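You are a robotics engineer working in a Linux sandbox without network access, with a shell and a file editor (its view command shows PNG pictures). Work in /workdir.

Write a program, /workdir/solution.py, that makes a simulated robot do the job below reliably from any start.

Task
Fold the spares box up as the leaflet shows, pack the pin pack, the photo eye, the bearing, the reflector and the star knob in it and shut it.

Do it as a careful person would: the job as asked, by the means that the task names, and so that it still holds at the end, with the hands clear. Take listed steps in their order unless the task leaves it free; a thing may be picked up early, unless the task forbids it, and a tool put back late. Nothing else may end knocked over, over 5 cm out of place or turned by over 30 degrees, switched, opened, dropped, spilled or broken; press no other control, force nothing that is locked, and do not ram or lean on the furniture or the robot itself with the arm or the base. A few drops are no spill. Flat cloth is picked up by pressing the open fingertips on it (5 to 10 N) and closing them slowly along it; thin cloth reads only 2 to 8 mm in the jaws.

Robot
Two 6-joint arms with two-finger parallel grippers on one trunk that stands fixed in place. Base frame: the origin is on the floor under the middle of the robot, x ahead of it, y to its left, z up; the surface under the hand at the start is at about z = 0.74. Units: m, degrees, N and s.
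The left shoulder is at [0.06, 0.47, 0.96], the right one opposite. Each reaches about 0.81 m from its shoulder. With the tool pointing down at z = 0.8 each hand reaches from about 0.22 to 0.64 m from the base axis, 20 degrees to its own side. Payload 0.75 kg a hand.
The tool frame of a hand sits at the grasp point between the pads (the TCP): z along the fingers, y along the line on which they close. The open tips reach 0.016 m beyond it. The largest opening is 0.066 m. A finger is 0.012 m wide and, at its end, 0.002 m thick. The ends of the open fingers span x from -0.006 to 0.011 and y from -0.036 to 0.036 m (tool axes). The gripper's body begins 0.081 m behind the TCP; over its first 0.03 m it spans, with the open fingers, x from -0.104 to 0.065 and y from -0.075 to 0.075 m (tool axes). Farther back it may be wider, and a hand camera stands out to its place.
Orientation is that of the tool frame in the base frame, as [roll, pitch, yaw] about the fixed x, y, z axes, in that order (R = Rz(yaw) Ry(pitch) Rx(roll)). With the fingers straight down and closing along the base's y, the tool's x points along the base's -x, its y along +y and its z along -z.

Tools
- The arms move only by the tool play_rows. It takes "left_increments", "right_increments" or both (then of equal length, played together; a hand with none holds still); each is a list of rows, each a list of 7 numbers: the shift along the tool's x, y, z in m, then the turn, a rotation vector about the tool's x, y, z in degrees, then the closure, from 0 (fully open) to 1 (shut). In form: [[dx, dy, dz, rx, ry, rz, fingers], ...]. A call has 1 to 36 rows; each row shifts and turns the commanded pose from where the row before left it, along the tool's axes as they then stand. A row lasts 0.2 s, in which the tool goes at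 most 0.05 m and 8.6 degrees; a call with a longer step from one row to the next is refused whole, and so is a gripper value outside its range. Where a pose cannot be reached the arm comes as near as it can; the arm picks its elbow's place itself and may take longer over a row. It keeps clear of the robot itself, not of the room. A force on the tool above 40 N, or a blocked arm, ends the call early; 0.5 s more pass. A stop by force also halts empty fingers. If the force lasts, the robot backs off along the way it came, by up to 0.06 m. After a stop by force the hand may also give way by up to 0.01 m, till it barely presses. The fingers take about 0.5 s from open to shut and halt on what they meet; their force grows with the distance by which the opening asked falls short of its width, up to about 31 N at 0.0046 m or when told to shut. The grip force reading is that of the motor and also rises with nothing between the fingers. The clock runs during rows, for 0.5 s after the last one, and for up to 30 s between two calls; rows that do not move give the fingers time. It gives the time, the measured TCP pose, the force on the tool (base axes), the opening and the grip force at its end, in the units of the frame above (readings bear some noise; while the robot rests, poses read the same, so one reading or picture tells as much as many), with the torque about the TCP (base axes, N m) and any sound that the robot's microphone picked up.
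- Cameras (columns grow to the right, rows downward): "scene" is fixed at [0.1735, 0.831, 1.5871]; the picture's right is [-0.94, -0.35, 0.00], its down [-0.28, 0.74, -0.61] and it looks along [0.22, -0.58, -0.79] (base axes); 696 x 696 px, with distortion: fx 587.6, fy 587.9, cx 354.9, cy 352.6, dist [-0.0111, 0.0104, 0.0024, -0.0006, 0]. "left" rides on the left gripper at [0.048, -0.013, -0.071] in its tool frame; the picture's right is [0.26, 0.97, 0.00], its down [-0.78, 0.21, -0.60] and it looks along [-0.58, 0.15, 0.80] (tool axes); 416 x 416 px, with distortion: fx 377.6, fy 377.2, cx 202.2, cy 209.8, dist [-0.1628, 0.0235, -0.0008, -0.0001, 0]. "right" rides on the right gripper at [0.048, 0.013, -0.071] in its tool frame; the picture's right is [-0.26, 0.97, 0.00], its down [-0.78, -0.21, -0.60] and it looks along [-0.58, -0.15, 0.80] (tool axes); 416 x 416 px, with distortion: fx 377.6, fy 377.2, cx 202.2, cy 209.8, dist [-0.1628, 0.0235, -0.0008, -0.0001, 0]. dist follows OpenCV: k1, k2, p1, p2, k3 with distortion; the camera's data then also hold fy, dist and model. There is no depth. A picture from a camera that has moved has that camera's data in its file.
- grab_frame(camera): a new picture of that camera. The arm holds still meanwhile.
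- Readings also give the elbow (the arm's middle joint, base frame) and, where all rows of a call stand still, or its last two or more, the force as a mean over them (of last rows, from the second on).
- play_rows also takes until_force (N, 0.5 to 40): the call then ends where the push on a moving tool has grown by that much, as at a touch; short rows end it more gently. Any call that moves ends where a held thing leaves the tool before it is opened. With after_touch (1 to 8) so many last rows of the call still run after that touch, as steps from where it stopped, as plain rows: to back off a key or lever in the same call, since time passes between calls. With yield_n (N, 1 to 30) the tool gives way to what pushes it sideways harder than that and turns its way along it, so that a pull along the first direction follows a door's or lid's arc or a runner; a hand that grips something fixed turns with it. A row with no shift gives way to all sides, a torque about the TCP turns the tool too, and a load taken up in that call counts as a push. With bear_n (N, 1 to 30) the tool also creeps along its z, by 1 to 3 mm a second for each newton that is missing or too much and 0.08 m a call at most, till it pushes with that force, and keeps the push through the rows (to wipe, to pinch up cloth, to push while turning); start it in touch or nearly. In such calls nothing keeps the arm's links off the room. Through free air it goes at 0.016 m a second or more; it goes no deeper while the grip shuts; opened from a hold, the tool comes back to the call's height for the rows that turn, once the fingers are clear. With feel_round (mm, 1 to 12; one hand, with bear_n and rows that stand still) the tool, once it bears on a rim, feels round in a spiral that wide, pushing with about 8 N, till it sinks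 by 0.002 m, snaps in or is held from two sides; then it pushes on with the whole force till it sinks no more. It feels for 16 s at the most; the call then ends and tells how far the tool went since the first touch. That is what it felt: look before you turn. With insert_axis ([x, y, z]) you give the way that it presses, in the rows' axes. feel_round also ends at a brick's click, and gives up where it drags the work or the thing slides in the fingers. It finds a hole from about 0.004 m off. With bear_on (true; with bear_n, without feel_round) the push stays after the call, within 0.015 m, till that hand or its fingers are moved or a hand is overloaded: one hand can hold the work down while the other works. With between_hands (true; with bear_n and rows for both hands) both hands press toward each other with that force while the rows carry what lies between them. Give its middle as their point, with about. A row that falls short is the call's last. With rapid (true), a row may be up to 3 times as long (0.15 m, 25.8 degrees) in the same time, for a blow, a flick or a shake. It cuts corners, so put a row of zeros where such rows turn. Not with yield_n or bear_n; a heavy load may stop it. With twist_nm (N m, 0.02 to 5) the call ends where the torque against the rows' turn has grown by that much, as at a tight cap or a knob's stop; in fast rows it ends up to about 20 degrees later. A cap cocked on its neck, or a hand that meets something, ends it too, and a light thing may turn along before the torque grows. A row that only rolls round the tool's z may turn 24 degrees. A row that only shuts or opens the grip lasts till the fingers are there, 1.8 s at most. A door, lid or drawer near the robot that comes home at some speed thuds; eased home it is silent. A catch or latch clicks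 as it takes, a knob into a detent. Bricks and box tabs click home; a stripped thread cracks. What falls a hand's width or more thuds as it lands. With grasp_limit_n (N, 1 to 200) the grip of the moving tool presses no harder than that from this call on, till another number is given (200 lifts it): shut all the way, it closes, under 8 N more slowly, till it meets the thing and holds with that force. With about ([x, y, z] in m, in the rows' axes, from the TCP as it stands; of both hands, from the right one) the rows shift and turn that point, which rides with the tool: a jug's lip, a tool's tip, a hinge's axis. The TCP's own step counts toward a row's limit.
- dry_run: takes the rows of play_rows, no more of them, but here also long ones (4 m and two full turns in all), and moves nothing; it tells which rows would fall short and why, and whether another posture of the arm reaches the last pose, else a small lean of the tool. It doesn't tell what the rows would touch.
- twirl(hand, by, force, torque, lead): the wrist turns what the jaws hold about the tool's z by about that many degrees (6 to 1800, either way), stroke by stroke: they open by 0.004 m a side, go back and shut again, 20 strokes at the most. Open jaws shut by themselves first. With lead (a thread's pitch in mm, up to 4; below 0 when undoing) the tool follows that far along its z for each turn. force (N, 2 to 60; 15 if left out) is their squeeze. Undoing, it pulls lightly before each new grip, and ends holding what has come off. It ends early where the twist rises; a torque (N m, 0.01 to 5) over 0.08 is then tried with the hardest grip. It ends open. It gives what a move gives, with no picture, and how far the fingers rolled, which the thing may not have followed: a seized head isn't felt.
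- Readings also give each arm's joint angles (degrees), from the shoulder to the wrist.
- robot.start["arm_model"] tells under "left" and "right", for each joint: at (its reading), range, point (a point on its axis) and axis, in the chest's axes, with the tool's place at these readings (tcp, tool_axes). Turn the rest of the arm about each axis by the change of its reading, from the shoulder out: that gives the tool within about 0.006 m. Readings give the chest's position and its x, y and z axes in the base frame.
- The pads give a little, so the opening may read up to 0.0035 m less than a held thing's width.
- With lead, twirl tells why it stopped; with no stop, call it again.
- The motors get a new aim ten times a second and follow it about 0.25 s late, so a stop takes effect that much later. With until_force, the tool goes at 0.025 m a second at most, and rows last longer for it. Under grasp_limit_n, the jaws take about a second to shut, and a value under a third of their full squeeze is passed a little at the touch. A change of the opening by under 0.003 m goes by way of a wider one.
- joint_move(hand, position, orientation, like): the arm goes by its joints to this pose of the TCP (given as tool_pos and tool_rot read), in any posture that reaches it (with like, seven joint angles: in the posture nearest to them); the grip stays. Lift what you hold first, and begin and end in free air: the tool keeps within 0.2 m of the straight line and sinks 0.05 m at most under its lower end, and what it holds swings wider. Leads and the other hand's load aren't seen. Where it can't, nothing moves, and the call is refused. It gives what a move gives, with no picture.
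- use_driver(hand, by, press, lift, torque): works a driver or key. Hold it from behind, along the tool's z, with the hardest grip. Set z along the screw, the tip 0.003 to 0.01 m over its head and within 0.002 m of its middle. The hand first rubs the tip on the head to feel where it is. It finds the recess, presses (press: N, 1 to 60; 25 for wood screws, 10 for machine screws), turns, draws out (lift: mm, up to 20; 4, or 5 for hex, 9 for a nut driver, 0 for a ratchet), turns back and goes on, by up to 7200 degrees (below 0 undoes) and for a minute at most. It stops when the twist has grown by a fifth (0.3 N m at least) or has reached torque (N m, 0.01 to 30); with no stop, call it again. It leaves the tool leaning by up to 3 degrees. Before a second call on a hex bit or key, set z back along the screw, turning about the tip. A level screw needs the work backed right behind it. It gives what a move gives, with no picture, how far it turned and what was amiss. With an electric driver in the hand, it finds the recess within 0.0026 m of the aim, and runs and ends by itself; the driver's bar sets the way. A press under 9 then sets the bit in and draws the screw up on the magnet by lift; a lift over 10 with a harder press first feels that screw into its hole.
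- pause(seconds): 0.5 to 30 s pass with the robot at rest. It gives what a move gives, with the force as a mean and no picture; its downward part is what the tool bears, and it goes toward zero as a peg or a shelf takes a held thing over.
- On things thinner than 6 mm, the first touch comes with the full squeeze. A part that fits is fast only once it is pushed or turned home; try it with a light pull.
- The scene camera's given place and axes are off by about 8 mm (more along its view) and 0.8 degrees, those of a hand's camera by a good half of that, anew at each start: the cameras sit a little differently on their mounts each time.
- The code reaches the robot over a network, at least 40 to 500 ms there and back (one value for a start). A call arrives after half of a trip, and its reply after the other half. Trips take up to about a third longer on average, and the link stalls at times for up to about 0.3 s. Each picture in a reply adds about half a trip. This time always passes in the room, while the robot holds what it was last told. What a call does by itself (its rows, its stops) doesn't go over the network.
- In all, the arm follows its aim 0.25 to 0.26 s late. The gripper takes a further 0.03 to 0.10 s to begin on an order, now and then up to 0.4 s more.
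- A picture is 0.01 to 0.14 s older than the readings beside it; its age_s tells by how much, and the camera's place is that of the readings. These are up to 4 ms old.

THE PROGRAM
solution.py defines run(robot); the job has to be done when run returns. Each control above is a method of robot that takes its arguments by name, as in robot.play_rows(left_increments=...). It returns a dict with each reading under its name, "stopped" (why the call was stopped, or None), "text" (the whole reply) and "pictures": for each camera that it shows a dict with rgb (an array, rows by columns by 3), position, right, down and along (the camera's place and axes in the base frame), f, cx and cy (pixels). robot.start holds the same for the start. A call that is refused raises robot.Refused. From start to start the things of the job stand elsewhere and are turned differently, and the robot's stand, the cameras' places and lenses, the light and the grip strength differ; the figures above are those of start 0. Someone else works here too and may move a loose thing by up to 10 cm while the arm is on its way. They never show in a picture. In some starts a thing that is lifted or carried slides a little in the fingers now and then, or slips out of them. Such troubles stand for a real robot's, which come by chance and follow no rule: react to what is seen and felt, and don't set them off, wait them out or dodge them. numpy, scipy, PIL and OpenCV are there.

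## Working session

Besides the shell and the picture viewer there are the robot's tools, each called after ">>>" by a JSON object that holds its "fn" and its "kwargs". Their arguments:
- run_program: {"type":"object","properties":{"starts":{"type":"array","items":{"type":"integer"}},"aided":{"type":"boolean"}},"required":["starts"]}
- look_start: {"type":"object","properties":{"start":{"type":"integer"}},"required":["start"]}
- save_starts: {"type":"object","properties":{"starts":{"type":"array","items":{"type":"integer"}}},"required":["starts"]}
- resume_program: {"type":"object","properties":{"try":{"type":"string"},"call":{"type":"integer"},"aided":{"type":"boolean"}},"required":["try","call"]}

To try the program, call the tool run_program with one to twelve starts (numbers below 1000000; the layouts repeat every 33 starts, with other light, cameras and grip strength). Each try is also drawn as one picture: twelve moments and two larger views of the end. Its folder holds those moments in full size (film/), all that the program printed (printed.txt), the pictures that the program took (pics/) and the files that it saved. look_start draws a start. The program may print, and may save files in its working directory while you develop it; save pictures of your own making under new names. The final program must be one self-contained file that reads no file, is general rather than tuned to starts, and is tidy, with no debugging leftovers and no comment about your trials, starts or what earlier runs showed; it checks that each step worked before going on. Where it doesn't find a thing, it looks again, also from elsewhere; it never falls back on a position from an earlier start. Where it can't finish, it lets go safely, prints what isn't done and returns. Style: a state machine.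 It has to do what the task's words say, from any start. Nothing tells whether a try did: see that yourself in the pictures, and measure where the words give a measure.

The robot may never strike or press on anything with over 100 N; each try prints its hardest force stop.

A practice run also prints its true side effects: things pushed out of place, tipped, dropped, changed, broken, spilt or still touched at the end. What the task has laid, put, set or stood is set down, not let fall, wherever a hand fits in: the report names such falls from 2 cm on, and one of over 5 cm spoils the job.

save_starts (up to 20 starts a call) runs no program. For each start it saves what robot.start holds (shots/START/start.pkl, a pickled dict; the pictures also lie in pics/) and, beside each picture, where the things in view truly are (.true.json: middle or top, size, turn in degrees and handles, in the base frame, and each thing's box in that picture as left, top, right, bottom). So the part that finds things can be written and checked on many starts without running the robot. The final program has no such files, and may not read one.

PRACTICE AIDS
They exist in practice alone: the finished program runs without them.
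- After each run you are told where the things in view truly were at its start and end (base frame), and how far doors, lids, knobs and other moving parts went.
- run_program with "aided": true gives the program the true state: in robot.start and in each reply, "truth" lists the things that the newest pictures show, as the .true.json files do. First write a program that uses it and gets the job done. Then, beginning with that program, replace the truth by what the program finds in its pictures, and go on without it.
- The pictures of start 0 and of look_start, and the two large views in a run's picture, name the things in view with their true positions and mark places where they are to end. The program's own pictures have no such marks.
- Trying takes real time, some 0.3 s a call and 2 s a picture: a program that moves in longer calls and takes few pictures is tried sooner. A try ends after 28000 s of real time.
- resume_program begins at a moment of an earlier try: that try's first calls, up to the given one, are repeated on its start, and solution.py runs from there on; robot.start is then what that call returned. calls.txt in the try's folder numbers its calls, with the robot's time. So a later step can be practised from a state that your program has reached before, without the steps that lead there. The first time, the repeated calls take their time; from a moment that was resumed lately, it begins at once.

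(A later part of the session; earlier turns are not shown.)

```bash
cd /workdir; wc -l lib/*.py; cat mk; cat lib/l_job.py
```

```text
   153 lib/a_geo.py
    84 lib/b_box.py
   185 lib/c_see.py
   202 lib/d_est.py
   212 lib/e_arm.py
    59 lib/f_fold.py
   100 lib/g_find.py
   120 lib/h_parts.py
   213 lib/i_bench.py
   229 lib/j_handle.py
   278 lib/k_folder.py
   281 lib/l_job.py
   111 lib/x_dev.py
  2227 total
#!/bin/bash
# mk [-s STOPSTATE] [-r NNN_startS/ck_N] [-e dev/eX.py] | mk final
cd /workdir
if [ "$1" = final ]; then cat lib/[a-w]_*.py > solution.py; python -c "import ast;ast.parse(open('solution.py').read())"; exit; fi
S=None; R=; E=/dev/null
while getopts "s:r:e:" o; do case $o in s) S="'$OPTARG'";; r) R=$OPTARG;; e) E=$OPTARG;; esac; done
cat lib/[a-w]_*.py lib/x_dev.py $E > solution.py; echo "STOP=$S" >> solution.py
if [ -n "$R" ]; then echo "RESUME='$(base64 -w0 runs/$R.pkl)'" >> solution.py; else echo "RESUME=None" >> solution.py; fi
python -c "import ast;ast.parse(open('solution.py').read())"


# ---------------------------------------------------------------- the job, as a state machine

MOST_TROUBLES = 24
READY_TO_PACK = {**dict.fromkeys(CREASES, 90), 'back': 43, 'lid': 2, 'flap': 45}


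class Job(Folder):
    """Each state looks at what is still to do, does one step of it, checks that step and names the next state."""

    # What each state is for, and how often it may come up.
    STATES = {
        'survey': ('finding the box and the parts', 4),
        'calibrate': ('matching the hands to the cameras', 6),
        'make_room': ('moving the parts out of the way', 20),
        'fold_sides': ('folding up the sides', 30),
        'fold_front_ears': ('folding in the front ears', 24),
        'roll_front': ('rolling the front wall in', 6),
        'crease_lid': ('creasing the wings and the flap', 32),
        'fold_back_ears': ('folding in the back ears', 12),
        'raise_back': ('raising the back wall', 10),
        'pack': ('packing the parts', 28),
        'shut': ('shutting the lid', 6),
    }

    def __init__(self, robot):
        super().__init__(robot)
        self.state, self.visits, self.troubles, self.shaken = 'survey', Counter(), 0, False
        self.calibrated, self.origin = set(), None

    def run(self):
        while self.state:
            self.visits[self.state] += not self.shaken
            if self.visits[self.state] > self.STATES[self.state][1] or self.troubles > MOST_TROUBLES:
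                return self.give_up()
            self.step()
        print('The box is folded, packed and shut.')

    def step(self):
        try:
            if self.shaken:
                self.recover()
            else:
                self.state = getattr(self, self.state)()
        except (Trouble, self.robot.Refused) as trouble:
            print(f'Trouble while {self.STATES[self.state][0]}: {trouble}')
            self.troubles, self.shaken = self.troubles + 1, True

    def clear_hands(self):
        """Puts back what is held, lets go of the box and goes to rest."""
        for hand in ('right', 'left'):
            arm = self.arm[hand]
            if arm.load and arm.opening > arm.load.width - 10:
                place, p, R = self.origin
                self.travel(hand, p + 25 * Z, R)
                self.set_down(hand, place, p, R)
            arm.load = None
            self.withdraw(hand)
        self.rest('right', 'left')

    def recover(self):
        self.clear_hands()
        if self.box_found:
            self.take_stock()
        self.shaken = False

    def give_up(self):
        states = list(self.STATES)
        print('Not done: ' + ', '.join(self.STATES[state][0] for state in states[states.index(self.state):]) + '.')
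        for _ in range(3):
            try:
                return self.clear_hands()
            except (Trouble, self.robot.Refused) as trouble:
                print(f'Trouble while letting go: {trouble}')

    def take_stock(self):
        """With the arms at rest: finds the box, the table's edges and the parts anew."""
        view, before = self.picture('scene'), self.box
        self.find_box(view)
        self.table = Table(view)
        for part in self.parts:
            if part.packed:
                part.p, part.yaw = self.box.at(*before.local(part.p)), part.yaw + self.box.yaw - before.yaw
        self.find_parts(view)

    # ---- where the box is worked on

    def stand(self, fold=None):
        """The box squared up before the robot, where both arms reach it and its wings lie on the table."""
        x = max(self.table.near + 134, 388)
        return Box(vec(x, 15 - 0.6 * (x - 388), 0), np.eye(3), {**self.box.fold, **(fold or {})})

    def sweep_of(self, *boxes):
        """The outline of the table that the box covers on its way through these places."""
        return hull_of(np.concatenate([np.r_[box_cloud(box), [box.at(0, -195 if box.fold['front'] < 60 else -100)]] for box in boxes]))

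    def shift_one(self, parts, *boxes):
        """Moves one of the parts out of the box's way to its stand through these places, if need be from hand to hand."""
        way, later = self.sweep_of(self.box, *boxes, self.stand({'side-': 85, 'side+': 85})), self.stand(READY_TO_PACK)
        for part in parts:
            if self.shift(part, way, later, 'right', 'right') or self.shift(part, way, later, 'left', 'left'):
                return
            if all(grip.hand == 'left' for grip in self.grips(part)) and self.shift(part, self.sweep_of(self.box), self.box, 'left', 'right'):
                return
        raise Trouble(f'there is no way to move the {parts[0].name}')

    def clear_way(self, *boxes):
        """Moves one part that lies in the box's way through these places, if any does; tells whether one did."""
        self.hunt_parts()
        way = self.sweep_of(self.box, *boxes)
        in_the_way = [part for part in self.parts if not part.packed and outside(way, part.points()).min() < 14]
        if in_the_way:
            self.shift_one(in_the_way, *boxes)
        return bool(in_the_way)

    def bring(self, goal):
        for hand in HANDS:
            self.let_go(hand)
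        if self.clear_way(goal):
            return
        if max(self.box.fold['side-'], self.box.fold['side+']) > 60:
            self.carry(goal)
        else:
            self.drag(goal.p)

    def in_place(self):
        """Tells whether the box is at its stand; if not, takes a step to bring it there."""
        x, y, _ = self.box.p - self.stand().p
        if -34 < x < 20 and abs(y) < 25 and abs(self.box.yaw) < 6:
            return True
        self.bring(self.stand())
        return False

    # ---- the states

    def survey(self):
        self.rest(*HANDS)
        self.take_stock()
        return 'calibrate'

    def calibrate(self):
        """Each hand camera sees the blank from three postures, which tells how far that arm's readings are off."""
        hand = next(hand for hand in HANDS if hand not in self.calibrated)
        self.rest(OTHER[hand])
        target = min((self.box.at(0, y) for y in (-70, 200)), key=lambda p: p[1] if hand == 'right' else 0)
        options, used = self.viewpoints(hand, target, (230, 300, 380, 460, 540)), []
        for _ in range(min(5, len(options))):
            choice = max(options, key=lambda o: -o[0] / 4 + (min(np.linalg.norm(o[2] - wrist) for wrist in used) if used
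                                                            else -abs(o[2][0]) - abs(o[2][2])))
            options = [option for option in options if option is not choice]
            self.travel(hand, *choice[1], WIDEST)
            if self.sight_box(hand):
                used.append(choice[2])
            if len(used) == 3:
                break
        else:
            raise Trouble(f'the {hand} camera does not see the box well')
        self.calibrated.add(hand)
        if len(self.calibrated) < len(HANDS):
            return 'calibrate'
        self.rest(hand)
        self.take_stock()
        return 'make_room'

    def make_room(self):
        """Working the sides draws the blank to and fro, so it needs some room."""
        shifted = [Box(self.box.at(x, 0), self.box.R) for x in (-30, 20)]
        return 'make_room' if self.clear_way(*shifted) else 'fold_sides'

    def fold_sides(self):
        """The nearer side comes first, as working the farther one draws the blank towards the table's edge."""
        sides = sorted((name for name in ('side-', 'side+') if self.box.fold[name] < 80), key=lambda name: self.box.on(name, *PANELS[name][1])[0])
        if not sides:
            return 'fold_front_ears'
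        for name in sorted(sides, key=lambda name: self.box.fold[name] < 5):
            margin, crease = self.plan_crease('left', name, self.box)
            if margin > (2 if crease.fold < 5 else 0):
                self.work(crease)
                return 'fold_sides'
        turning = max(self.box.fold['side-'], self.box.fold['side+']) > 60
        places = [Box(vec(max(self.table.near + 150, 388), y, 0), np.eye(3) if turning else self.box.R, self.box.fold)
                  for y in sorted(range(20, 381, 60), key=lambda y: abs(y - self.box.p[1]))]
        self.bring(max(places, key=lambda box: min(8, max(self.plan_crease('left', name, box)[0] for name in sides))))
        return 'fold_sides'

    def fold_front_ears(self):
        """The inner wall is first lifted a little, so that a finger can get under it later."""
        if not self.in_place():
            return 'fold_front_ears'
        crease = self.plan_crease('right', 'inner', self.box)[1]
        ears = [name for name in ('front ear-', 'front ear+') if self.box.fold[name] < 84]
        if crease.fold < 7:
            self.let_go('left')
            self.work(crease)
        elif ears:
            self.hold('left', 25, 35, 21)
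            self.sweep('right', ears[0], 3)
        else:
            return 'roll_front'
        return 'fold_front_ears'

    def roll_front(self):
        if self.in_place():
            self.hold('left', 25, 35, 21)
            clicked = self.roll()
            if clicked and self.box.fold['front'] > 82:
                self.let_go('left')
                return 'crease_lid'
        return 'roll_front'

    def crease_lid(self):
        """The wings are bent well past square to clear the sides; the flap stays springy, as its spring holds the lid shut."""
        names = [name for name, least in (('wing-', 93), ('wing+', 93), ('flap', 38)) if self.box.fold[name] < least]
        if not names:
            return 'fold_back_ears'
        margin, crease = self.plan_crease('left', names[0], self.box)
        if margin > 0:
            self.work(crease, 105 if names[0] == 'flap' else 135)
        else:
            self.bring(self.stand())
        return 'crease_lid'

    def fold_back_ears(self):
        ears = [name for name in ('back ear-', 'back ear+') if self.box.fold[name] < 88]
        if not ears:
            return 'raise_back'
        if self.in_place():
            self.hold('right', -8, 30, 18)
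            self.sweep('left', ears[0], 4)
        return 'fold_back_ears'

    def raise_back(self):
        fold = self.box.fold
        if fold['back'] > 32:
            self.let_go('right')
            return 'pack'
        if self.in_place():
            self.hold('right', -8, 30, 18)
            if fold['back'] + 0.77 * fold['lid'] < 8:
                self.lift_lid()
            else:
                self.push_up()
        return 'raise_back'

    def astray(self, part):
        """Tells whether a part is still to be packed, or lies so far off its berth that it is in the way."""
        if not part.packed:
            return True
        x, y, _ = self.box.local(part.points()).T
        return bool(np.abs(x).max() > 73 or y.min() < -64 or y.max() > 68 or abs(self.box.local(part.p)[0] - part.berth[0]) > 8)

    def pack(self):
        self.hunt_parts()
        parts = list(filter(self.astray, self.parts))
        if not parts:
            return 'shut'
        if self.in_place():
            for part in parts:
                if plan := self.packing_plan(part):
                    self.stow(part, *plan)
                    break
            else:
                self.shift_one(parts)
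        return 'pack'

    def shut(self):
        if self.box.fold['lid'] < 86 and self.in_place():
            self.lean_lid()
            self.tuck()
            self.rest('left')
        self.wait(8)
        self.look('right', 'scene', shift=6, enough=0.4)
        if self.box.fold['lid'] + self.box.fold['back'] < 175:
            return 'shut'
        self.rest(*HANDS)
        return None


def run(robot):
    Job(robot).run()
```

```bash
cd /workdir; cat lib/k_folder.py
```

```text
# ---------------------------------------------------------------- the folds

PIN_FORCE = 20.0


def profile(box, tip, lean, gap, finger=1, push=None, pitch=0):
    """A waypoint in the box's middle plane: the rear (1) or front (-1) fingertip at (y, z), the tips leaning to the rear."""
    middle = np.array(tip) - finger * gap / 2 * vec(cos(lean), sin(lean))
    return to(box.at(0, *middle), box.R @ tool(0, lean, 90) @ rot(pitch * Y), gap, None if push is None else box.R @ vec(0, *push))


def on_outside(name, distance, off=0, **fold):
    """(y, z) in the box's axes of a point on the outer face of the lid or its flap, at a distance from their crease."""
    return Box(np.zeros(3), np.eye(3), fold).on(name, 0, PANELS[name][1][1] + distance, -CARD / 2 - off)[1:]


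class Folder(Handler):
    """The strokes that fold the box."""

    # ---- flaps that lie on the table

    def plan_crease(self, hand, name, box):
        """The best way to work a crease on a box standing so, with its margin."""
        cloud, plans = self.obstacles(box=False), []
        for along, pitch in product((0, -30, 30) if 'side' in name else (0,), (0, 10, -10, 20, -20)):
            crease = Crease(box, hand, name, along, pitch)
            inside = crease.stance(42)
            poses = [crease.inner(-inside, z, -2, WIDEST) for z in (3, 75)] + [crease.inner(-35, 3, roll, 50) for roll in (14, 28, 42)]
            support = self.table.margin(crease.point(WIDEST - inside, 0)) - 3
            plans.append((min(support, self.ease(hand, poses, cloud)) - abs(pitch) / 20 - abs(along) / 60, crease))
        return max(plans, key=lambda plan: plan[0])

    def work(self, crease, peak=135):
        """Works a crease once more, and looks how far it then stays folded."""
        hand, arm = crease.hand, self.arm[crease.hand]
        p, R = crease.inner(-crease.stance(42), 75, 0, WIDEST)[:2]
        if np.linalg.norm(arm.p - p) > 40 or np.linalg.norm(rotvec(arm.R.T @ R)) > 20:
            self.rest(OTHER[hand])
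            self.travel(hand, p, R, WIDEST)
            self.look(hand, shift=4)
            crease.follow(self.box)
        flatten = peak >= 135 and crease.fold > (58 if 'side' in crease.name else 48)
        inside, roll = crease.stance(crease.length + 4 if flatten else 42), 0 if flatten else -1.7 if crease.fold < 5 else -1
        self.move(**{hand: [crease.inner(-inside, crease.length * sin(min(crease.fold, 90)) + 12, roll, WIDEST)]}, free=True)
        self.look(hand)
        crease.follow(self.box)
        self.move(**{hand: [crease.inner(-inside, 6, roll, WIDEST)]})
        self.move(**{hand: [crease.inner(-inside, CARD, roll, WIDEST), to(push=-PIN_FORCE * Z)]}, stride=4)
        pinned, fold = self.inner_finger(crease), crease.fold
        try:
            if flatten:
                self.flatten(crease, inside)
            else:
                self.doubt(crease.name, *((10, 0, 24) if fold < 5 else (42, 28, 56, fold, 70) if fold < 31 else
                                          (0.53 * peak, 0.42 * peak, 0.64 * peak, fold)))
                self.stroke(crease, inside, self.ground_outer_finger(crease, inside, roll), peak)
        except Stopped:
            pass
        self.belief.expect_box(self.box.p + 0.7 * (self.inner_finger(crease) - pinned) * heading(crease.heading))
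        self.unpin(crease)
        self.look(hand, 'scene', shift=9)

    def inner_finger(self, crease):
        arm = self.arm[crease.hand]
        p, R = arm.pose
        return (p - crease.origin) @ heading(crease.heading) - arm.opening / 2 * abs(R[:, 1] @ heading(crease.heading))

    def ground_outer_finger(self, crease, inside, roll):
        """Rolls the pinned hand till its torque tells that the outer fingertip just clears the table."""
        def tipping():
            return self.arm[crease.hand].torque @ heading(crease.heading + 90)
        while crease.fold < 3 and tipping() > 0.1 and roll > -6:
            roll -= 0.7
            self.move(**{crease.hand: [crease.inner(-inside, CARD, roll, WIDEST)]})
        while tipping() < 0.4 and roll < 2:
            roll += 0.4
            self.move(**{crease.hand: [crease.inner(-inside, CARD, roll, WIDEST)]})
        return roll

    def stroke(self, crease, inside, roll, peak):
        """The outer finger takes the flap by its edge and lifts it as the hand rolls about the inner finger."""
        hand, fold = crease.hand, crease.fold
        fresh = fold < 5
        end = roll + (42 if crease.name == 'inner' else 27) * crease.length / 63 if fresh else 42
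        rolls, width, grip = np.linspace(roll, end, 9)[1:], crease.contact(inside, fold, roll)[0], 16.5 if fresh else 11
        if fold < 31:
            gap = crease.contact(inside, crease.rolling(inside, fold, roll, rolls)[-1], end)[0] - 10
            self.move(**{hand: [crease.inner(-inside, CARD, roll, width, gap), to(), to()]}, grip=grip)
            inside += np.clip(self.arm[hand].opening + 1.5 - width, -3, 3)
            path = [crease.inner(-inside, CARD, r, crease.contact(inside, f, r)[0] - 1.5, gap, crease.force(min(3, (r + 3) / 4), PIN_FORCE))
                    for f, r in zip(crease.rolling(inside, fold, roll, rolls), rolls)]
        else:
            widths = [crease.contact(inside, np.interp(r, [roll, end], [fold + 10, peak]), r)[0] for r in rolls]
            path = [crease.inner(-inside, CARD, roll, width - 2, width - 6), to(), to()]
            path += [crease.inner(-inside, CARD, r, w, w - 2, crease.force(3, PIN_FORCE)) for w, r in zip(widths, rolls)]
        self.move(**{hand: path}, turn=1.5 if fresh else 2.7, grip=grip)
        if fresh:
            self.wait(3)

    def flatten(self, crease, inside):
        """Bends a flap that already stands right over towards its parent, and keeps it so for a moment.

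        A side cannot go as far as a wing, as its ears then meet the walls and splay.
        """
        def way(fold, roll, push):
            return crease.inner(-inside, CARD, roll, min(WIDEST, crease.contact(inside, fold, roll)[0]), None, push)
        start, side = min(crease.fold, 95), 'side' in crease.name
        self.doubt(crease.name, *((87, 97, 76) if side else (98, 85, 110)), crease.fold)
        for ear in ('front ear', 'back ear') * side:
            self.doubt(ear + crease.name[-1], -14, -32, 0)
        path = [way(f, np.interp(f, [start, 115, 150, 172], [0, 40, 40, 15]), crease.force(np.interp(f, [start, 100, 135, 160], [0, 4, 4, 0]), PIN_FORCE))
                for f in np.linspace(start, 161 if side else 172, 15)]
        self.move(**{crease.hand: path}, turn=3, grip=25)
        self.wait(6 if side else 1)
        self.move(**{crease.hand: [way(f, r, -PIN_FORCE * Z) for f, r in ((140, 28), (110, 20), (85, 5))]})

    def unpin(self, crease):
        """Rolls the hand upright about the inner finger as the jaws open, and lifts it."""
        arm = self.arm[crease.hand]
        u, width = self.inner_finger(crease), arm.opening
        roll = np.degrees(np.arcsin(arm.R[:, 2] @ heading(crease.heading)))
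        push = -min(0.8 * PIN_FORCE, np.linalg.norm(arm.push)) * Z
        self.move(**{crease.hand: [crease.inner(u, CARD, roll, width, arm.gap, push)]})
        arm.gap = width
        path = [crease.inner(u, CARD, roll * (1 - t), width + (WIDEST - width) * t)
                for t in np.linspace(0, 1, max(3, int((WIDEST - width) / 6)))[1:]]
        self.move(**{crease.hand: path + [to(), to(push=0), crease.inner(u, 75, 0, WIDEST)]}, turn=8, free=True)

    # ---- ears and walls

    def sweep(self, hand, name, seconds):
        """Sweeps an ear round with the shut fingers, then opens them astride the side and squeezes ear and side together."""
        sign, end = 1 if name.endswith('+') else -1, 1 if name.startswith('back') else -1
        radius, level = 37, 24

        def axes():
            return self.box.R @ tool(-90 * end, 25, -90 * end)

        def way(fold, outer=95, off=0):
            x, y = 89.5 - radius * sin(fold) + (10 + off) * cos(fold), 76 + radius * cos(fold) + (10 + off) * sin(fold)
            outer = max(outer, x)
            return to(self.box.at(sign * (x + outer) / 2, end * y, level), axes(), outer - x)
        self.travel(hand, way(min(self.box.fold[name], 85))[0] + 55 * Z, axes(), WIDEST)
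        self.look(hand, shift=2)
        start = min(self.box.fold[name], 85)
        p, R, gap, _ = way(start, off=7 if start > 20 else 13)
        self.move(**{hand: [to(p + 45 * Z, R, gap), to(), to(), to(p)]}, stride=10, free=True, grip=200)
        if self.arm[hand].pose[0][2] > level + 6:
            self.doubt(name, start, start - 20, start + 20)
            raise Trouble(f'the fingers came down on the {name[:-1]}')
        self.doubt(name, 97, 82, 112, 60, start)
        pinch = self.box.at(sign * 85.5, end * (78 - radius), level)
        self.move(**{hand: [way(f, np.interp(f, [110, 150], [95, 91])) for f in np.linspace(start, 150, 16)]
                     + [to(pinch, gap=0), to(), to()]}, stride=8)
        self.wait(seconds)
        overlook = self.aimed(hand, self.box.at(sign * 50, end * 85, 25), 190, self.box.yaw - 90 * end, 55)
        self.move(**{hand: [to(gap=22), to(), to(), to(pinch + 48 * Z), to(*overlook, WIDEST)]}, stride=15, free=True)
        self.look(hand, 'scene')

    def roll(self):
        """The right hand scoops the front wall up, rolls the inner wall over and in, and presses its tabs home."""
        arm = self.arm['right']

        def scoop():
            return [profile(self.box, (-79 - r * cos(a), CARD / 2 + r * sin(a)), lean, 0) for r, a, lean in (
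                (104, 1, 36), (90, 1, 36), (85, 7, 36), (80, 14, 38), (77, 25, 40), (77, 37, 40), (77, 50, 37), (77, 63, 32), (77, 76, 26), (77, 88, 20))]

        def astride(y, z, lean, outer, push=(0, 0)):
            return profile(self.box, (y, z), lean, (y - outer) / cos(lean), push=push)
        self.travel('right', scoop()[0][0] + 60 * Z, scoop()[0][1], WIDEST)
        self.look('right', shift=2)
        self.move(right=[to(gap=0), to(), to(scoop()[0][0] + 10 * Z), scoop()[0]], stride=10, free=True, grip=200)
        self.doubt('front', 89, 60, 45, 30, 15, 0)
        self.doubt('top', 80, 60, 45, 30, 15, 0)
        self.doubt('inner', 99, 70, 55, 40, 25, 10)
        self.move(right=scoop()[1:], stride=8, turn=4, grip=200)
        for stage in ([(-90, 60, 20, -90), (-78, 58, 20, -78, (5, 0)), (-67, 55, 20, -88, (6, -7)), (-64, 48, 15, -88, (2, -12))],
                      [(-61, 42, 10, -88, (0, -11))], [(-54, 34, 5, -88, (0, -7)), (-47, 25, 0, -87, (0, -5))],
                      [(-47, 14, 0, -85, (0, -2)), (-50, 7, 0, -83)]):
            self.move(right=[astride(*way) for way in stage], stride=4, turn=4)
        self.move(right=[astride(-57, 6, 0, -82), astride(-62, 6, 0, -81), to(gap=0), to(), to()], stride=4)
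        clicks = self.clicks
        for force in (6, 12, 18):
            self.move(right=[to(self.box.at(0, -74, 6), push=force * Z), to(), to()])
            if arm.opening < 10:
                break
        for force in (10, 20, 27):
            if self.clicks < clicks + 2:
                self.move(right=[to(push=-force * Z), to(), to()])
        overlook = self.aimed('right', self.box.at(0, -85, 35), 200, self.box.yaw + 30, 55)
        self.move(right=[to(push=0), to(gap=40), to(), to(), to(self.box.at(0, -74, 85), gap=WIDEST), to(*overlook)], stride=15, free=True)
        self.look('right', 'scene')
        return self.clicks > clicks

    def lift_lid(self):
        """The left hand pinches the flap and lifts the lid by it, so that a finger can get under the lid afterwards."""
        def way(angle, out=22):
            box, flap = self.box, max(self.box.fold['flap'], 42)
            return to(box.but({'back': 0.65 * angle, 'lid': 0.35 * angle, 'flap': flap}).on('flap', 0, 272.5 + out),
                      box.R @ tool(0, 90 - angle - flap, -90))
        self.travel('left', *way(0, 72)[:2], 44)
        self.look('left')
        self.move(left=[to(*way(0, 60)[:2], 34), way(0)], stride=10, free=True)
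        self.move(left=[to(gap=0), to(), to()], grip=200)
        if not 0.7 < self.arm['left'].opening < 6:
            raise Trouble('the flap is not in the fingers')
        path = [way(a) for a in (*np.linspace(0, 55, 10), 44, 33, 22)] + [to(gap=34), to(), to(), way(22, 75), to(gap=WIDEST)]
        self.doubt('back', 13, 25, 0, 37)
        self.doubt('lid', 0, 12)
        self.move(left=path, stride=15, free=True)
        self.look('left', 'scene')

    def push_up(self):
        """The left hand slides under the lid and pushes the back wall upright for a moment."""
        box, start = self.box, max(20, self.box.fold['back'] + self.box.fold['lid'] - 10)
        path = [profile(box, on_outside('lid', np.interp(t, [30, 90], [120, 50]), np.interp(t, [20, 65], [22, 0]),
                                        back=0.85 * t, lid=0.15 * t), -50, 0) for t in np.linspace(start, 107, 12)]
        self.travel('left', box.at(0, 315, 50), path[0][1], 0)
        self.move(left=[to(box.at(0, 305, 10)), to(box.at(0, 255, 12))], stride=12, free=True)
        self.doubt('back', 43, 55, 30, 67, 15)
        self.doubt('lid', 2, 14, 28)
        self.move(left=path, stride=15)
        self.wait(5)
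        self.move(left=path[:1:-1] + [to(path[2][0] + box.R @ vec(0, 110, 10))], free=True)
        self.rest('left')
        self.look('scene', 'right')

    def lean_lid(self):
        """With the right hand as a stop before the box, the left one leans the lid over and stays astride its crease."""
        box = self.box

        def way(t):
            back = min(0.85 * t, 90)
            tip = on_outside('lid', np.interp(t, [40, 95], [120, 57]), np.interp(t, [20, 65], [22, 0]), back=back, lid=t - back)
            return profile(self.box, tip, -np.interp(t, [105, 140], [50, 42]), np.interp(t, [80, 110], [0, 64]), -1,
                           np.interp(t, [60, 105], [0, 6]) * vec(-sin(t), cos(t)))
        self.rest('left')
        self.travel('right', box.at(0, -105, 90), box.R @ tool(0, 40, 90), WIDEST)
        self.look('right', 'scene', shift=4)
        self.move(right=[to(gap=0), to()] + [profile(self.box, (y, 36), 40, 0) for y in (-95, -82)], stride=10, free=True, grip=200)
        self.travel('left', way(35)[0] + box.R @ vec(0, 85, 0), way(35)[1], 0)
        self.doubt('back', 90, 75, 60, 45)
        self.doubt('lid', 52, 38, 66, 20, 5)
        self.move(left=[way(t) for t in np.linspace(35, 142, 16)], stride=15)
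        self.insist('left', 1.5, 12, 2)

    def tuck(self):
        """The right hand takes lid and flap between its fingers, bends the flap under and leads it in behind the front wall."""
        def astride(front, rear, push=None):
            span = np.subtract(rear, front)
            return profile(self.box, front, bearing(span), np.linalg.norm(span), -1, push, -15)

        def way(lid, flap, push=None, off=0):
            front = on_outside('flap', 27, off, back=90, lid=lid, flap=flap)
            return astride(front, on_outside('lid', np.clip(50 - front[0], 112, 136), off, back=90, lid=lid), push)

        def low(y, z, lid, push=None):
            return astride((y, z), on_outside('lid', 112, back=90, lid=lid), push)
        over = way(56, self.box.fold['flap'])
        self.move(right=[to(self.box.at(0, -125, 45)), to(self.box.at(0, -125, 175), over[1], 50), to(over[0] + 55 * Z)], free=True)
        self.look('right', 'scene', enough=0.35)
        flap = self.box.fold['flap']
        self.doubt('lid', 93, 60, 45, 75, 30)
        self.doubt('flap', 86, 65, 50)
        self.doubt('back', 88, 55, 70, 42)
        self.move(right=[way(56, flap, off=10)] + [way(lid, flap, (0, -2)) for lid in (56, 62, 68)], stride=8)
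        self.insist('right', 1.5, 6, 1)
        self.move(left=[to(push=-1.5 * self.box.R[:, 1]), to()])
        self.move(right=[way(68, flap + t * (112 - flap), (4 * t, -3)) for t in np.linspace(0, 1, 8)], stride=5)
        self.insist('right', 2, 9, 1)
        self.move(right=[way(73, 108), low(-64.5, 55, 77.5), low(-67, 55, 80)], stride=4)
        self.move(right=[low(-78, 56, 84, (0, -4)), to(), to()], stride=4)
        self.move(right=[low(-90, 52, 91, (0, -8)), to(), to()], stride=4)
        self.wait(10)
        self.move(right=[to(push=0), to(self.arm['right'].p + 70 * Z)], stride=10, free=True)
        self.move(left=[to(push=0), to(self.arm['left'].p + self.box.R @ vec(0, 50, 50))], stride=10, free=True)
```

```bash
cd /workdir; cat lib/a_geo.py lib/b_box.py lib/e_arm.py
```

```text
import copy
import re
from collections import Counter, namedtuple
from itertools import product

import cv2
import numpy as np
from scipy.spatial.transform import Rotation

# Lengths are in millimetres and angles in degrees; heights count from the table top.
TABLE_HEIGHT = 740.0
X, Y, Z = np.eye(3)


# ---------------------------------------------------------------- geometry

def vec(*values):
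    return np.array(values, float)


def unit(v):
    return np.asarray(v, float) / np.linalg.norm(v)


def rot(v):
    """The rotation matrix of a rotation vector."""
    return cv2.Rodrigues(np.radians(np.asarray(v, float)))[0]


def rotvec(R):
    return Rotation.from_matrix(R).as_rotvec(degrees=True)


def heading(a):
    return vec(np.cos(np.radians(a)), np.sin(np.radians(a)), 0)


def bearing(v):
    return np.degrees(np.arctan2(v[1], v[0]))


def wrap(a, period=360):
    return (a + period / 2) % period - period / 2


def sin(a):
    return np.sin(np.radians(a))


def cos(a):
    return np.cos(np.radians(a))


def from_metres(p):
    return np.array(p, float) * 1000 - TABLE_HEIGHT * Z


def to_metres(p):
    return [float(v) for v in (p + TABLE_HEIGHT * Z) / 1000]


def tool(yaw, lean=0, towards=0):
    """Fingers down with the hand camera looking towards the heading yaw; the tips then swing by lean towards a heading."""
    return rot(-lean * heading(towards + 90)) @ rot(yaw * Z) @ np.diag([-1., 1, -1])


# ---------------------------------------------------------------- arm kinematics (poses are those of the fingertips)

HANDS = ('left', 'right')
OTHER = {'left': 'right', 'right': 'left'}
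MIRROR = {'left': -1, 'right': 1}
SHOULDER = {'left': vec(60, 470, 220), 'right': vec(60, -470, 220)}
UPPER_ARM, FOREARM, HAND_LENGTH, BEND = 305.9, 300.0, 215.7, 11.31
TIP_BEYOND_TCP = 16.0


def chain(hand, q):
    """Points on the six joint axes, the axes, and the pose of the fingertips."""
    m = MIRROR[hand]
    waist = rot(m * q[0] * Z)
    fore = waist @ rot((q[1] + q[2]) * Y)
    rolled = fore @ rot(m * q[3] * Z)
    R = rolled @ rot(q[4] * Y) @ rot(m * q[5] * Z)
    elbow = SHOULDER[hand] + UPPER_ARM * (waist @ rot((q[1] + BEND) * Y))[:, 2]
    wrist = elbow + FOREARM * fore[:, 2]
    points = np.array([SHOULDER[hand], SHOULDER[hand], elbow, wrist, wrist, wrist])
    axes = np.array([m * Z, waist[:, 1], waist[:, 1], m * fore[:, 2], rolled[:, 1], m * R[:, 2]])
    return points, axes, wrist + HAND_LENGTH * R[:, 2], R


def forward(hand, q):
    return chain(hand, q)[2:]


def jacobian(hand, q):
    """Shift of the tips (mm) and turn of the hand (degrees) for one degree of each joint."""
    points, axes, p, _ = chain(hand, q)
    return np.radians(np.cross(axes, p - points)).T, axes.T


def inverse(hand, p, R):
    """The six joint angles of a pose, or None where the arm is too short or too long."""
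    m = MIRROR[hand]
    w = p - HAND_LENGTH * R[:, 2] - SHOULDER[hand]
    d = np.linalg.norm(w)
    if not 10 < d < UPPER_ARM + FOREARM - 0.1:
        return None
    slope = np.degrees(np.arccos(w[2] / d))
    a = slope - np.degrees(np.arccos((UPPER_ARM ** 2 + d * d - FOREARM ** 2) / (2 * UPPER_ARM * d)))
    b = slope + np.degrees(np.arccos((FOREARM ** 2 + d * d - UPPER_ARM ** 2) / (2 * FOREARM * d)))
    M = (rot(bearing(w) * Z) @ rot(b * Y)).T @ R
    return vec(m * bearing(w), a - BEND, b - a + BEND, m * bearing(M[:, 2]),
               np.degrees(np.arccos(np.clip(M[2, 2], -1, 1))), m * bearing([-M[2, 0], M[2, 1]]))


def room(hand, p, R):
    """How many degrees a pose leaves before the nearest joint limit or straight joint (below 0: out of reach)."""
    q = inverse(hand, p, R)
    if q is None:
        return -10 - abs(np.linalg.norm(p - HAND_LENGTH * R[:, 2] - SHOULDER[hand]) - UPPER_ARM - FOREARM)
    return min((q - vec(-175, -104, 20, -175, 6, -175)).min(), (vec(175, 70, 178, 175, 126, 175) - q).min())


BODY_FRONT, BODY_TOP, LINK_RADIUS = 177.0, 185.0, 35.0
CORNERS = np.array(list(product((0, 1), repeat=3)))


def hand_blocks(gap):
    """Blocks (lowest and highest corner, in tool axes from the fingertips) that hold the fingers, gripper and camera."""
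    half = gap / 2
    return np.array([((-6, -half - 8, -14), (11, half + 8, 0)), ((-8, -half - 19, -40), (11, half + 19, -14)),
                     ((-12, -0.6 * half - 30, -97), (12, 0.6 * half + 30, -40)), ((-25, -75, -135), (25, 75, -97)),
                     ((-104, -27, -150), (-25, 27, -100)), ((25, -32, -110), (65, 32, -73)), ((-35, -35, -230), (35, 35, -135))])


def block_corners(blocks, p, R):
    return p + (blocks[:, :1] + CORNERS * (blocks[:, 1:] - blocks[:, :1])) @ R.T


def distance_to_line(points, start, end):
    way = end - start
    along = np.clip((points - start) @ way / (way @ way), 0, 1)
    return np.linalg.norm(points - start - along[..., None] * way, axis=-1)


def clearance(hand, p, R, blocks, cloud):
    """How far a reachable pose keeps hand and forearm from a cloud of points, the robot's body and the table."""
    corners = block_corners(blocks, p, R)
    body = np.maximum(corners[..., 0] - BODY_FRONT, corners[..., 2] - BODY_TOP).min()
    local = ((cloud - p) @ R)[:, None]
    things = np.linalg.norm(np.maximum(0, np.maximum(blocks[:, 0] - local, local - blocks[:, 1])), axis=2).min()
    elbow, wrist = chain(hand, inverse(hand, p, R))[0][2:4]
    return min(body, corners[3:7, :, 2].min(), things - 3, distance_to_line(cloud, elbow, wrist).min() - LINK_RADIUS)


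# ---------------------------------------------------------------- the box

CARD = 3.0


def both_ways(half):
    """An outline from its half on the +x side."""
    return half + [(-x, y) for x, y in reversed(half)]


def box_panels():
    """Each panel of the flat blank: its parent, a point of its crease, the way out from the crease, its outline.

    The base is centred on the origin and +y points to the lid. Names end in + or - by their side of the x axis.
    """
    panels = {
        'base': (None, (0, 0), (0, 0), both_ways([(86.5, -79), (86.5, 79)])),
        'front': ('base', (0, -79), (0, -1), both_ways([(87.2, -126.3), (87.2, -84), (86, -79)])),
        'top': ('front', (0, -124), (0, -1), both_ways([(83.3, -131), (83.3, -124)])),
        'inner': ('top', (0, -131), (0, -1), both_ways([(80.2, -175), (83.5, -131)])),
        'back': ('base', (0, 79), (0, 1), both_ways([(85.7, 79), (85.7, 124)])),
        'lid': ('back', (0, 124), (0, 1), both_ways([(82.5, 124), (82.5, 272.5)])),
        'flap': ('lid', (0, 272.5), (0, 1), both_ways([(77, 272.5), (65.5, 310)])),
    }
    paired = {
        'side': ('base', (86.5, 0), (1, 0), [(86.5, -76), (131.5, -76), (131.5, 76), (86.5, 76)]),
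        'front ear': ('side', (109, -76), (0, -1), [(88.5, -136), (119.5, -136), (129.5, -115), (129.5, -76), (88.5, -76)]),
        'back ear': ('side', (109, 76), (0, 1), [(88.5, 76), (129.5, 76), (129.5, 109), (119, 129), (88.5, 129)]),
        'wing': ('lid', (82.5, 200), (1, 0), [(82.5, 130), (94, 135), (103, 145), (119, 172), (119, 252), (82.5, 267)]),
    }
    for sign, mark in ((1, '+'), (-1, '-')):
        for name, (parent, at, out, outline) in paired.items():
            panels[name + mark] = (parent + mark if parent in paired else parent, (sign * at[0], at[1]),
                                   (sign * out[0], out[1]), [(sign * x, y) for x, y in outline][::sign])
    return panels


PANELS = box_panels()
NAMES = list(PANELS)
CREASES = NAMES[1:]


def carried_by(name):
    """The creases between the base and a panel."""
    return [] if name == 'base' else [name] + carried_by(PANELS[name][0])


class Box:
    """Where the box stands (p: the middle of the base's underside, R: its axes) and how far each crease is folded."""

    def __init__(self, p, R, fold=None):
        self.p, self.R = np.array(p, float), np.array(R, float)
        self.fold = {**dict.fromkeys(CREASES, 0.0), **(fold or {})}

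    def but(self, fold=None):
        return Box(self.p, self.R, {**self.fold, **(fold or {})})

    @property
    def yaw(self):
        return bearing(self.R[:, 0])

    def at(self, x, y, z=0):
        return self.p + self.R @ vec(x, y, z)

    def local(self, point):
        return (point - self.p) @ self.R

    def frames(self):
        """For each panel the turn and shift that take the flat blank's middle plane to its place."""
        frames = {'base': (self.R, self.at(0, 0, CARD / 2))}
        for name in CREASES:
            parent, at, out, _ = PANELS[name]
            R, t = frames[parent]
            turn = rot(self.fold[name] * vec(out[1], -out[0], 0))
            at = vec(*at, 0)
            frames[name] = R @ turn, t + R @ (at - turn @ at)
        return frames

    def on(self, name, x, y, z=0):
        """A point of the flat blank (z from its middle plane) as it now lies with its panel."""
        R, t = self.frames()[name]
        return t + R @ vec(x, y, z)


# ---------------------------------------------------------------- moving the arms

WIDEST, LEAST_CHANGE = 66.0, 3.3
JOINT_GIVE = vec(0.73, 0.22, 0.25, 1.05, 0.7, 4.0)  # degrees for each newton metre


class Trouble(Exception):
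    """A step cannot be done as planned."""


class Stopped(Trouble):
    """The robot ended a move early."""


def trailing(q, way):
    """How far each joint's aim must lead for the joint to rest at q after moving the given way (-1 to 1)."""
    upper, fore = sin(q[1] + BEND), sin(q[1] + q[2])
    high = vec(0.3, -0.3 - 0.3 * upper, 0.05, 0.25, 0.2, 0.3)
    low = vec(-0.28, -0.39 - 1.25 * upper - 0.79 * fore, -0.85, -0.05, -0.05, -0.25)
    return (high + low) / 2 + way * (high - low) / 2


def to(p=None, R=None, gap=None, push=None):
    """A waypoint: place and axes of the fingertips, gap between them, force to exert. None keeps what was before."""
    return p, R, gap, None if push is None else np.zeros(3) + push


def raised(hand, p, R, height):
    """The pose lifted to at least a height, and drawn in as far as the arm's length then asks."""
    p = vec(p[0], p[1], max(p[2], height))
    for _ in range(10):
        if room(hand, p, R) < 0.5:
            p = p + 5 * unit((SHOULDER[hand] - p) * (1, 1, 0))
    return p, R


class Arm:
    """Turns true fingertip poses into rows, allowing for the joints' offsets, friction and give."""

    def __init__(self, rig, hand):
        self.rig, self.hand = rig, hand
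        self.way, self.push, self.load = np.zeros(6), np.zeros(3), None
        self.gap = self.order = min(self.opening, WIDEST)
        self.settle()

    @property
    def joints(self):
        return inverse(self.hand, *read_pose(self.rig.readings, self.hand))

    @property
    def pose(self):
        return forward(self.hand, self.joints + self.rig.belief.offsets(self.hand))

    @property
    def opening(self):
        return self.rig.readings[self.hand + '_opening'] * 1000

    @property
    def squeeze(self):
        return self.rig.readings[self.hand + '_finger_force']

    @property
    def torque(self):
        return np.array(self.rig.readings[self.hand + '_wrist_torque'])

    def solids(self):
        """The corners of blocks that hold the whole arm as it stands."""
        joints, _, p, R = chain(self.hand, self.joints + self.rig.belief.offsets(self.hand))
        cube = (2 * CORNERS - 1) * 0.8 * LINK_RADIUS
        links = [np.r_[start + cube, end + cube] for start, end in zip(joints[1:3], joints[2:4])]
        return links + list(block_corners(hand_blocks(self.opening), p, R))

    def cloud(self):
        """Points all over the hand and the forearm."""
        joints, _, p, R = chain(self.hand, self.joints + self.rig.belief.offsets(self.hand))
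        hand = [np.stack(np.meshgrid(*[np.linspace(a, b, int((b - a) / 25) + 2) for a, b in block.T]), -1).reshape(-1, 3)
                for block in hand_blocks(self.opening)]
        forearm = np.linspace(joints[2], joints[3], 10)[:, None] + LINK_RADIUS * np.r_[np.eye(3), -np.eye(3)]
        return np.r_[p + np.concatenate(hand) @ R.T, forearm.reshape(-1, 3)]

    def settle(self):
        """In free air: takes the arm's aim to be the one that leaves it where it now rests."""
        self.goal = self.joints
        self.aim = forward(self.hand, self.goal + trailing(self.goal, self.way))
        self.p, self.R = self.pose

    def halt(self):
        """After a stop the robot aims where it stands."""
        self.goal, self.aim, self.push = self.joints, read_pose(self.rig.readings, self.hand), np.zeros(3)
        self.p, self.R = self.pose
        if self.squeeze < 3:
            self.gap = self.order = min(self.opening, WIDEST)

    def solve(self, p, R):
        if room(self.hand, p, R) < 0:
            raise Trouble(f'the {self.hand} hand cannot reach {p.round()}')
        return inverse(self.hand, p, R) - self.rig.belief.offsets(self.hand)

    def steps(self, waypoints, stride, turn):
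        p, R, gap, push = self.p, self.R, self.gap, self.push
        steps = []
        for waypoint in waypoints:
            p1, R1, gap1, push1 = (old if new is None else new for old, new in zip((p, R, gap, push), waypoint))
            swing = rotvec(R.T @ R1)
            need = max(np.linalg.norm(p1 - p) / stride, np.linalg.norm(swing) / turn, np.linalg.norm(push1 - push) / 4)
            count = max(1, int(np.ceil(need - 1e-6)))
            steps += [(p + (p1 - p) * t, R @ rot(swing * t), gap + (gap1 - gap) * t, push + (push1 - push) * t)
                      for t in np.arange(1, count + 1) / count]
            p, R, gap, push = p1, R1, gap1, push1
        return steps

    def orders(self, gaps):
        """The gripper's orders for a run of gaps: it answers a small change by opening first, so changes are pooled."""
        orders = [gaps[-1]]
        for gap in gaps[-2::-1]:
            orders.append(gap if abs(gap - orders[-1]) > LEAST_CHANGE else orders[-1])
        return [self.order if abs(order - self.order) <= LEAST_CHANGE else order for order in orders[::-1]]

    def row(self, step, order):
        q = self.solve(*step[:2])
        load = np.degrees(jacobian(self.hand, q)[0]).T @ step[3] / 1000
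        loaded = min(1, np.linalg.norm(step[3]) / 8)
        self.way = np.clip(self.way + (q - self.goal) / 0.08, -1, 1)
        way = (1 - loaded) * self.way + loaded * 0.6 * np.clip(load / 2, -1, 1)
        p, R = forward(self.hand, q + JOINT_GIVE * load + trailing(q, way))
        p0, R0 = self.aim
        shift = (p - TIP_BEYOND_TCP * R[:, 2] - p0 + TIP_BEYOND_TCP * R0[:, 2]) @ R0
        turn = rotvec(R0.T @ R)
        shift, turn = shift * min(1, 49.5 / (np.linalg.norm(shift) + 1e-9)), turn * min(1, 8.5 / (np.linalg.norm(turn) + 1e-9))
        R = R0 @ rot(turn)
        self.goal, self.aim = q, (p0 + R0 @ shift + TIP_BEYOND_TCP * (R - R0)[:, 2], R)
        self.p, self.R, self.gap, self.push = step
        self.order = order
        return [float(v) for v in (*shift / 1000, *turn, np.clip(1 - order / WIDEST, 0, 1))]


class Rig:
    """The robot: both arms, the cameras and the belief that ties them to the box."""

    def __init__(self, robot):
        self.robot, self.readings, self.clicks = robot, robot.start, 0
        self.belief = Belief(robot.start)
        self.arm = {hand: Arm(self, hand) for hand in HANDS}

    def move(self, stride=25.0, turn=6.0, free=False, grip=None, holding=False, **moves):
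        """Leads the named hands through their waypoints together, with the grip's force limited to grip from then on.

        Card that slips from the fingers stops the robot; the move then goes on, unless a hand is meant to hold something.
        """
        options = {} if grip is None else {'grasp_limit_n': grip}
        paths = {hand: self.arm[hand].steps(waypoints, stride, turn) for hand, waypoints in moves.items()}
        length, done, slips = max(map(len, paths.values())), 0, 0
        for hand, path in paths.items():
            path += [path[-1]] * (length - len(path))
            for step in path:
                self.arm[hand].solve(*step[:2])
            paths[hand] = list(zip(path, self.arm[hand].orders([step[2] for step in path])))
            holding |= self.arm[hand].load is not None
        while done < length:
            rows = {hand + '_increments': [self.arm[hand].row(*step) for step in path[done:done + 36]] for hand, path in paths.items()}
            self.readings = self.robot.play_rows(**rows, **options)
            self.clicks += self.readings['text'].count('click')
            reason = self.readings['stopped'] or ('a pose was out of reach' if 'out of reach' in self.readings['text'] else '')
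            if not reason:
                done += 36
                continue
            for hand in HANDS:
                if hand in paths or hand + ' hand' in reason:
                    self.arm[hand].halt()
            slipped = re.search(r'row (\d+).*left the tool', reason)
            if holding or not slipped or slips > 2:
                raise Stopped(reason)
            done, slips = done + int(slipped[1]) - 1, slips + 1
        if free:
            for hand in paths:
                self.arm[hand].settle()

    def wait(self, seconds):
        self.readings = self.robot.pause(seconds=seconds)

    def insist(self, hand, tolerance=1.0, most=25.0, tries=3):
        """Pushes harder or softer till a loaded hand stands where it was sent; gives the way still missing."""
        arm = self.arm[hand]
        for _ in range(tries):
            miss = arm.p - arm.pose[0]
            if np.linalg.norm(miss) < tolerance:
                break
            J = jacobian(hand, arm.goal)[0]
            push = arm.push + np.linalg.solve(J * JOINT_GIVE @ np.degrees(J).T / 1000, miss)
            self.move(**{hand: [to(push=push * min(1, most / np.linalg.norm(push))), to()]})
        return arm.p - arm.pose[0]

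    def aimed(self, hand, target, distance, azimuth, elevation, spin=0):
        """The fingertips' pose at which the hand camera looks at a target, along a heading and downwards."""
        along = cos(elevation) * heading(azimuth) - sin(elevation) * Z
        right = heading(azimuth + 90)
        at, axes = self.belief.seat[hand]
        R = rot(spin * along) @ np.c_[right, np.cross(along, right), along] @ axes.T
        return target - distance * along - R @ at, R

    def picture(self, camera):
        return self.mask(self.belief.adopt(View(camera, self.robot.grab_frame(camera=camera)['pictures'][camera])))

    def mask(self, view):
        """Marks what the arms hide in a scene picture."""
        if view.camera == 'scene':
            for solid in self.arm['left'].solids() + self.arm['right'].solids():
                cv2.fillConvexPoly(view.arms, cv2.convexHull(view.project(solid).round().astype(np.int32)), 1)
            view.hidden = np.maximum(view.hidden, view.arms)
        return view
```

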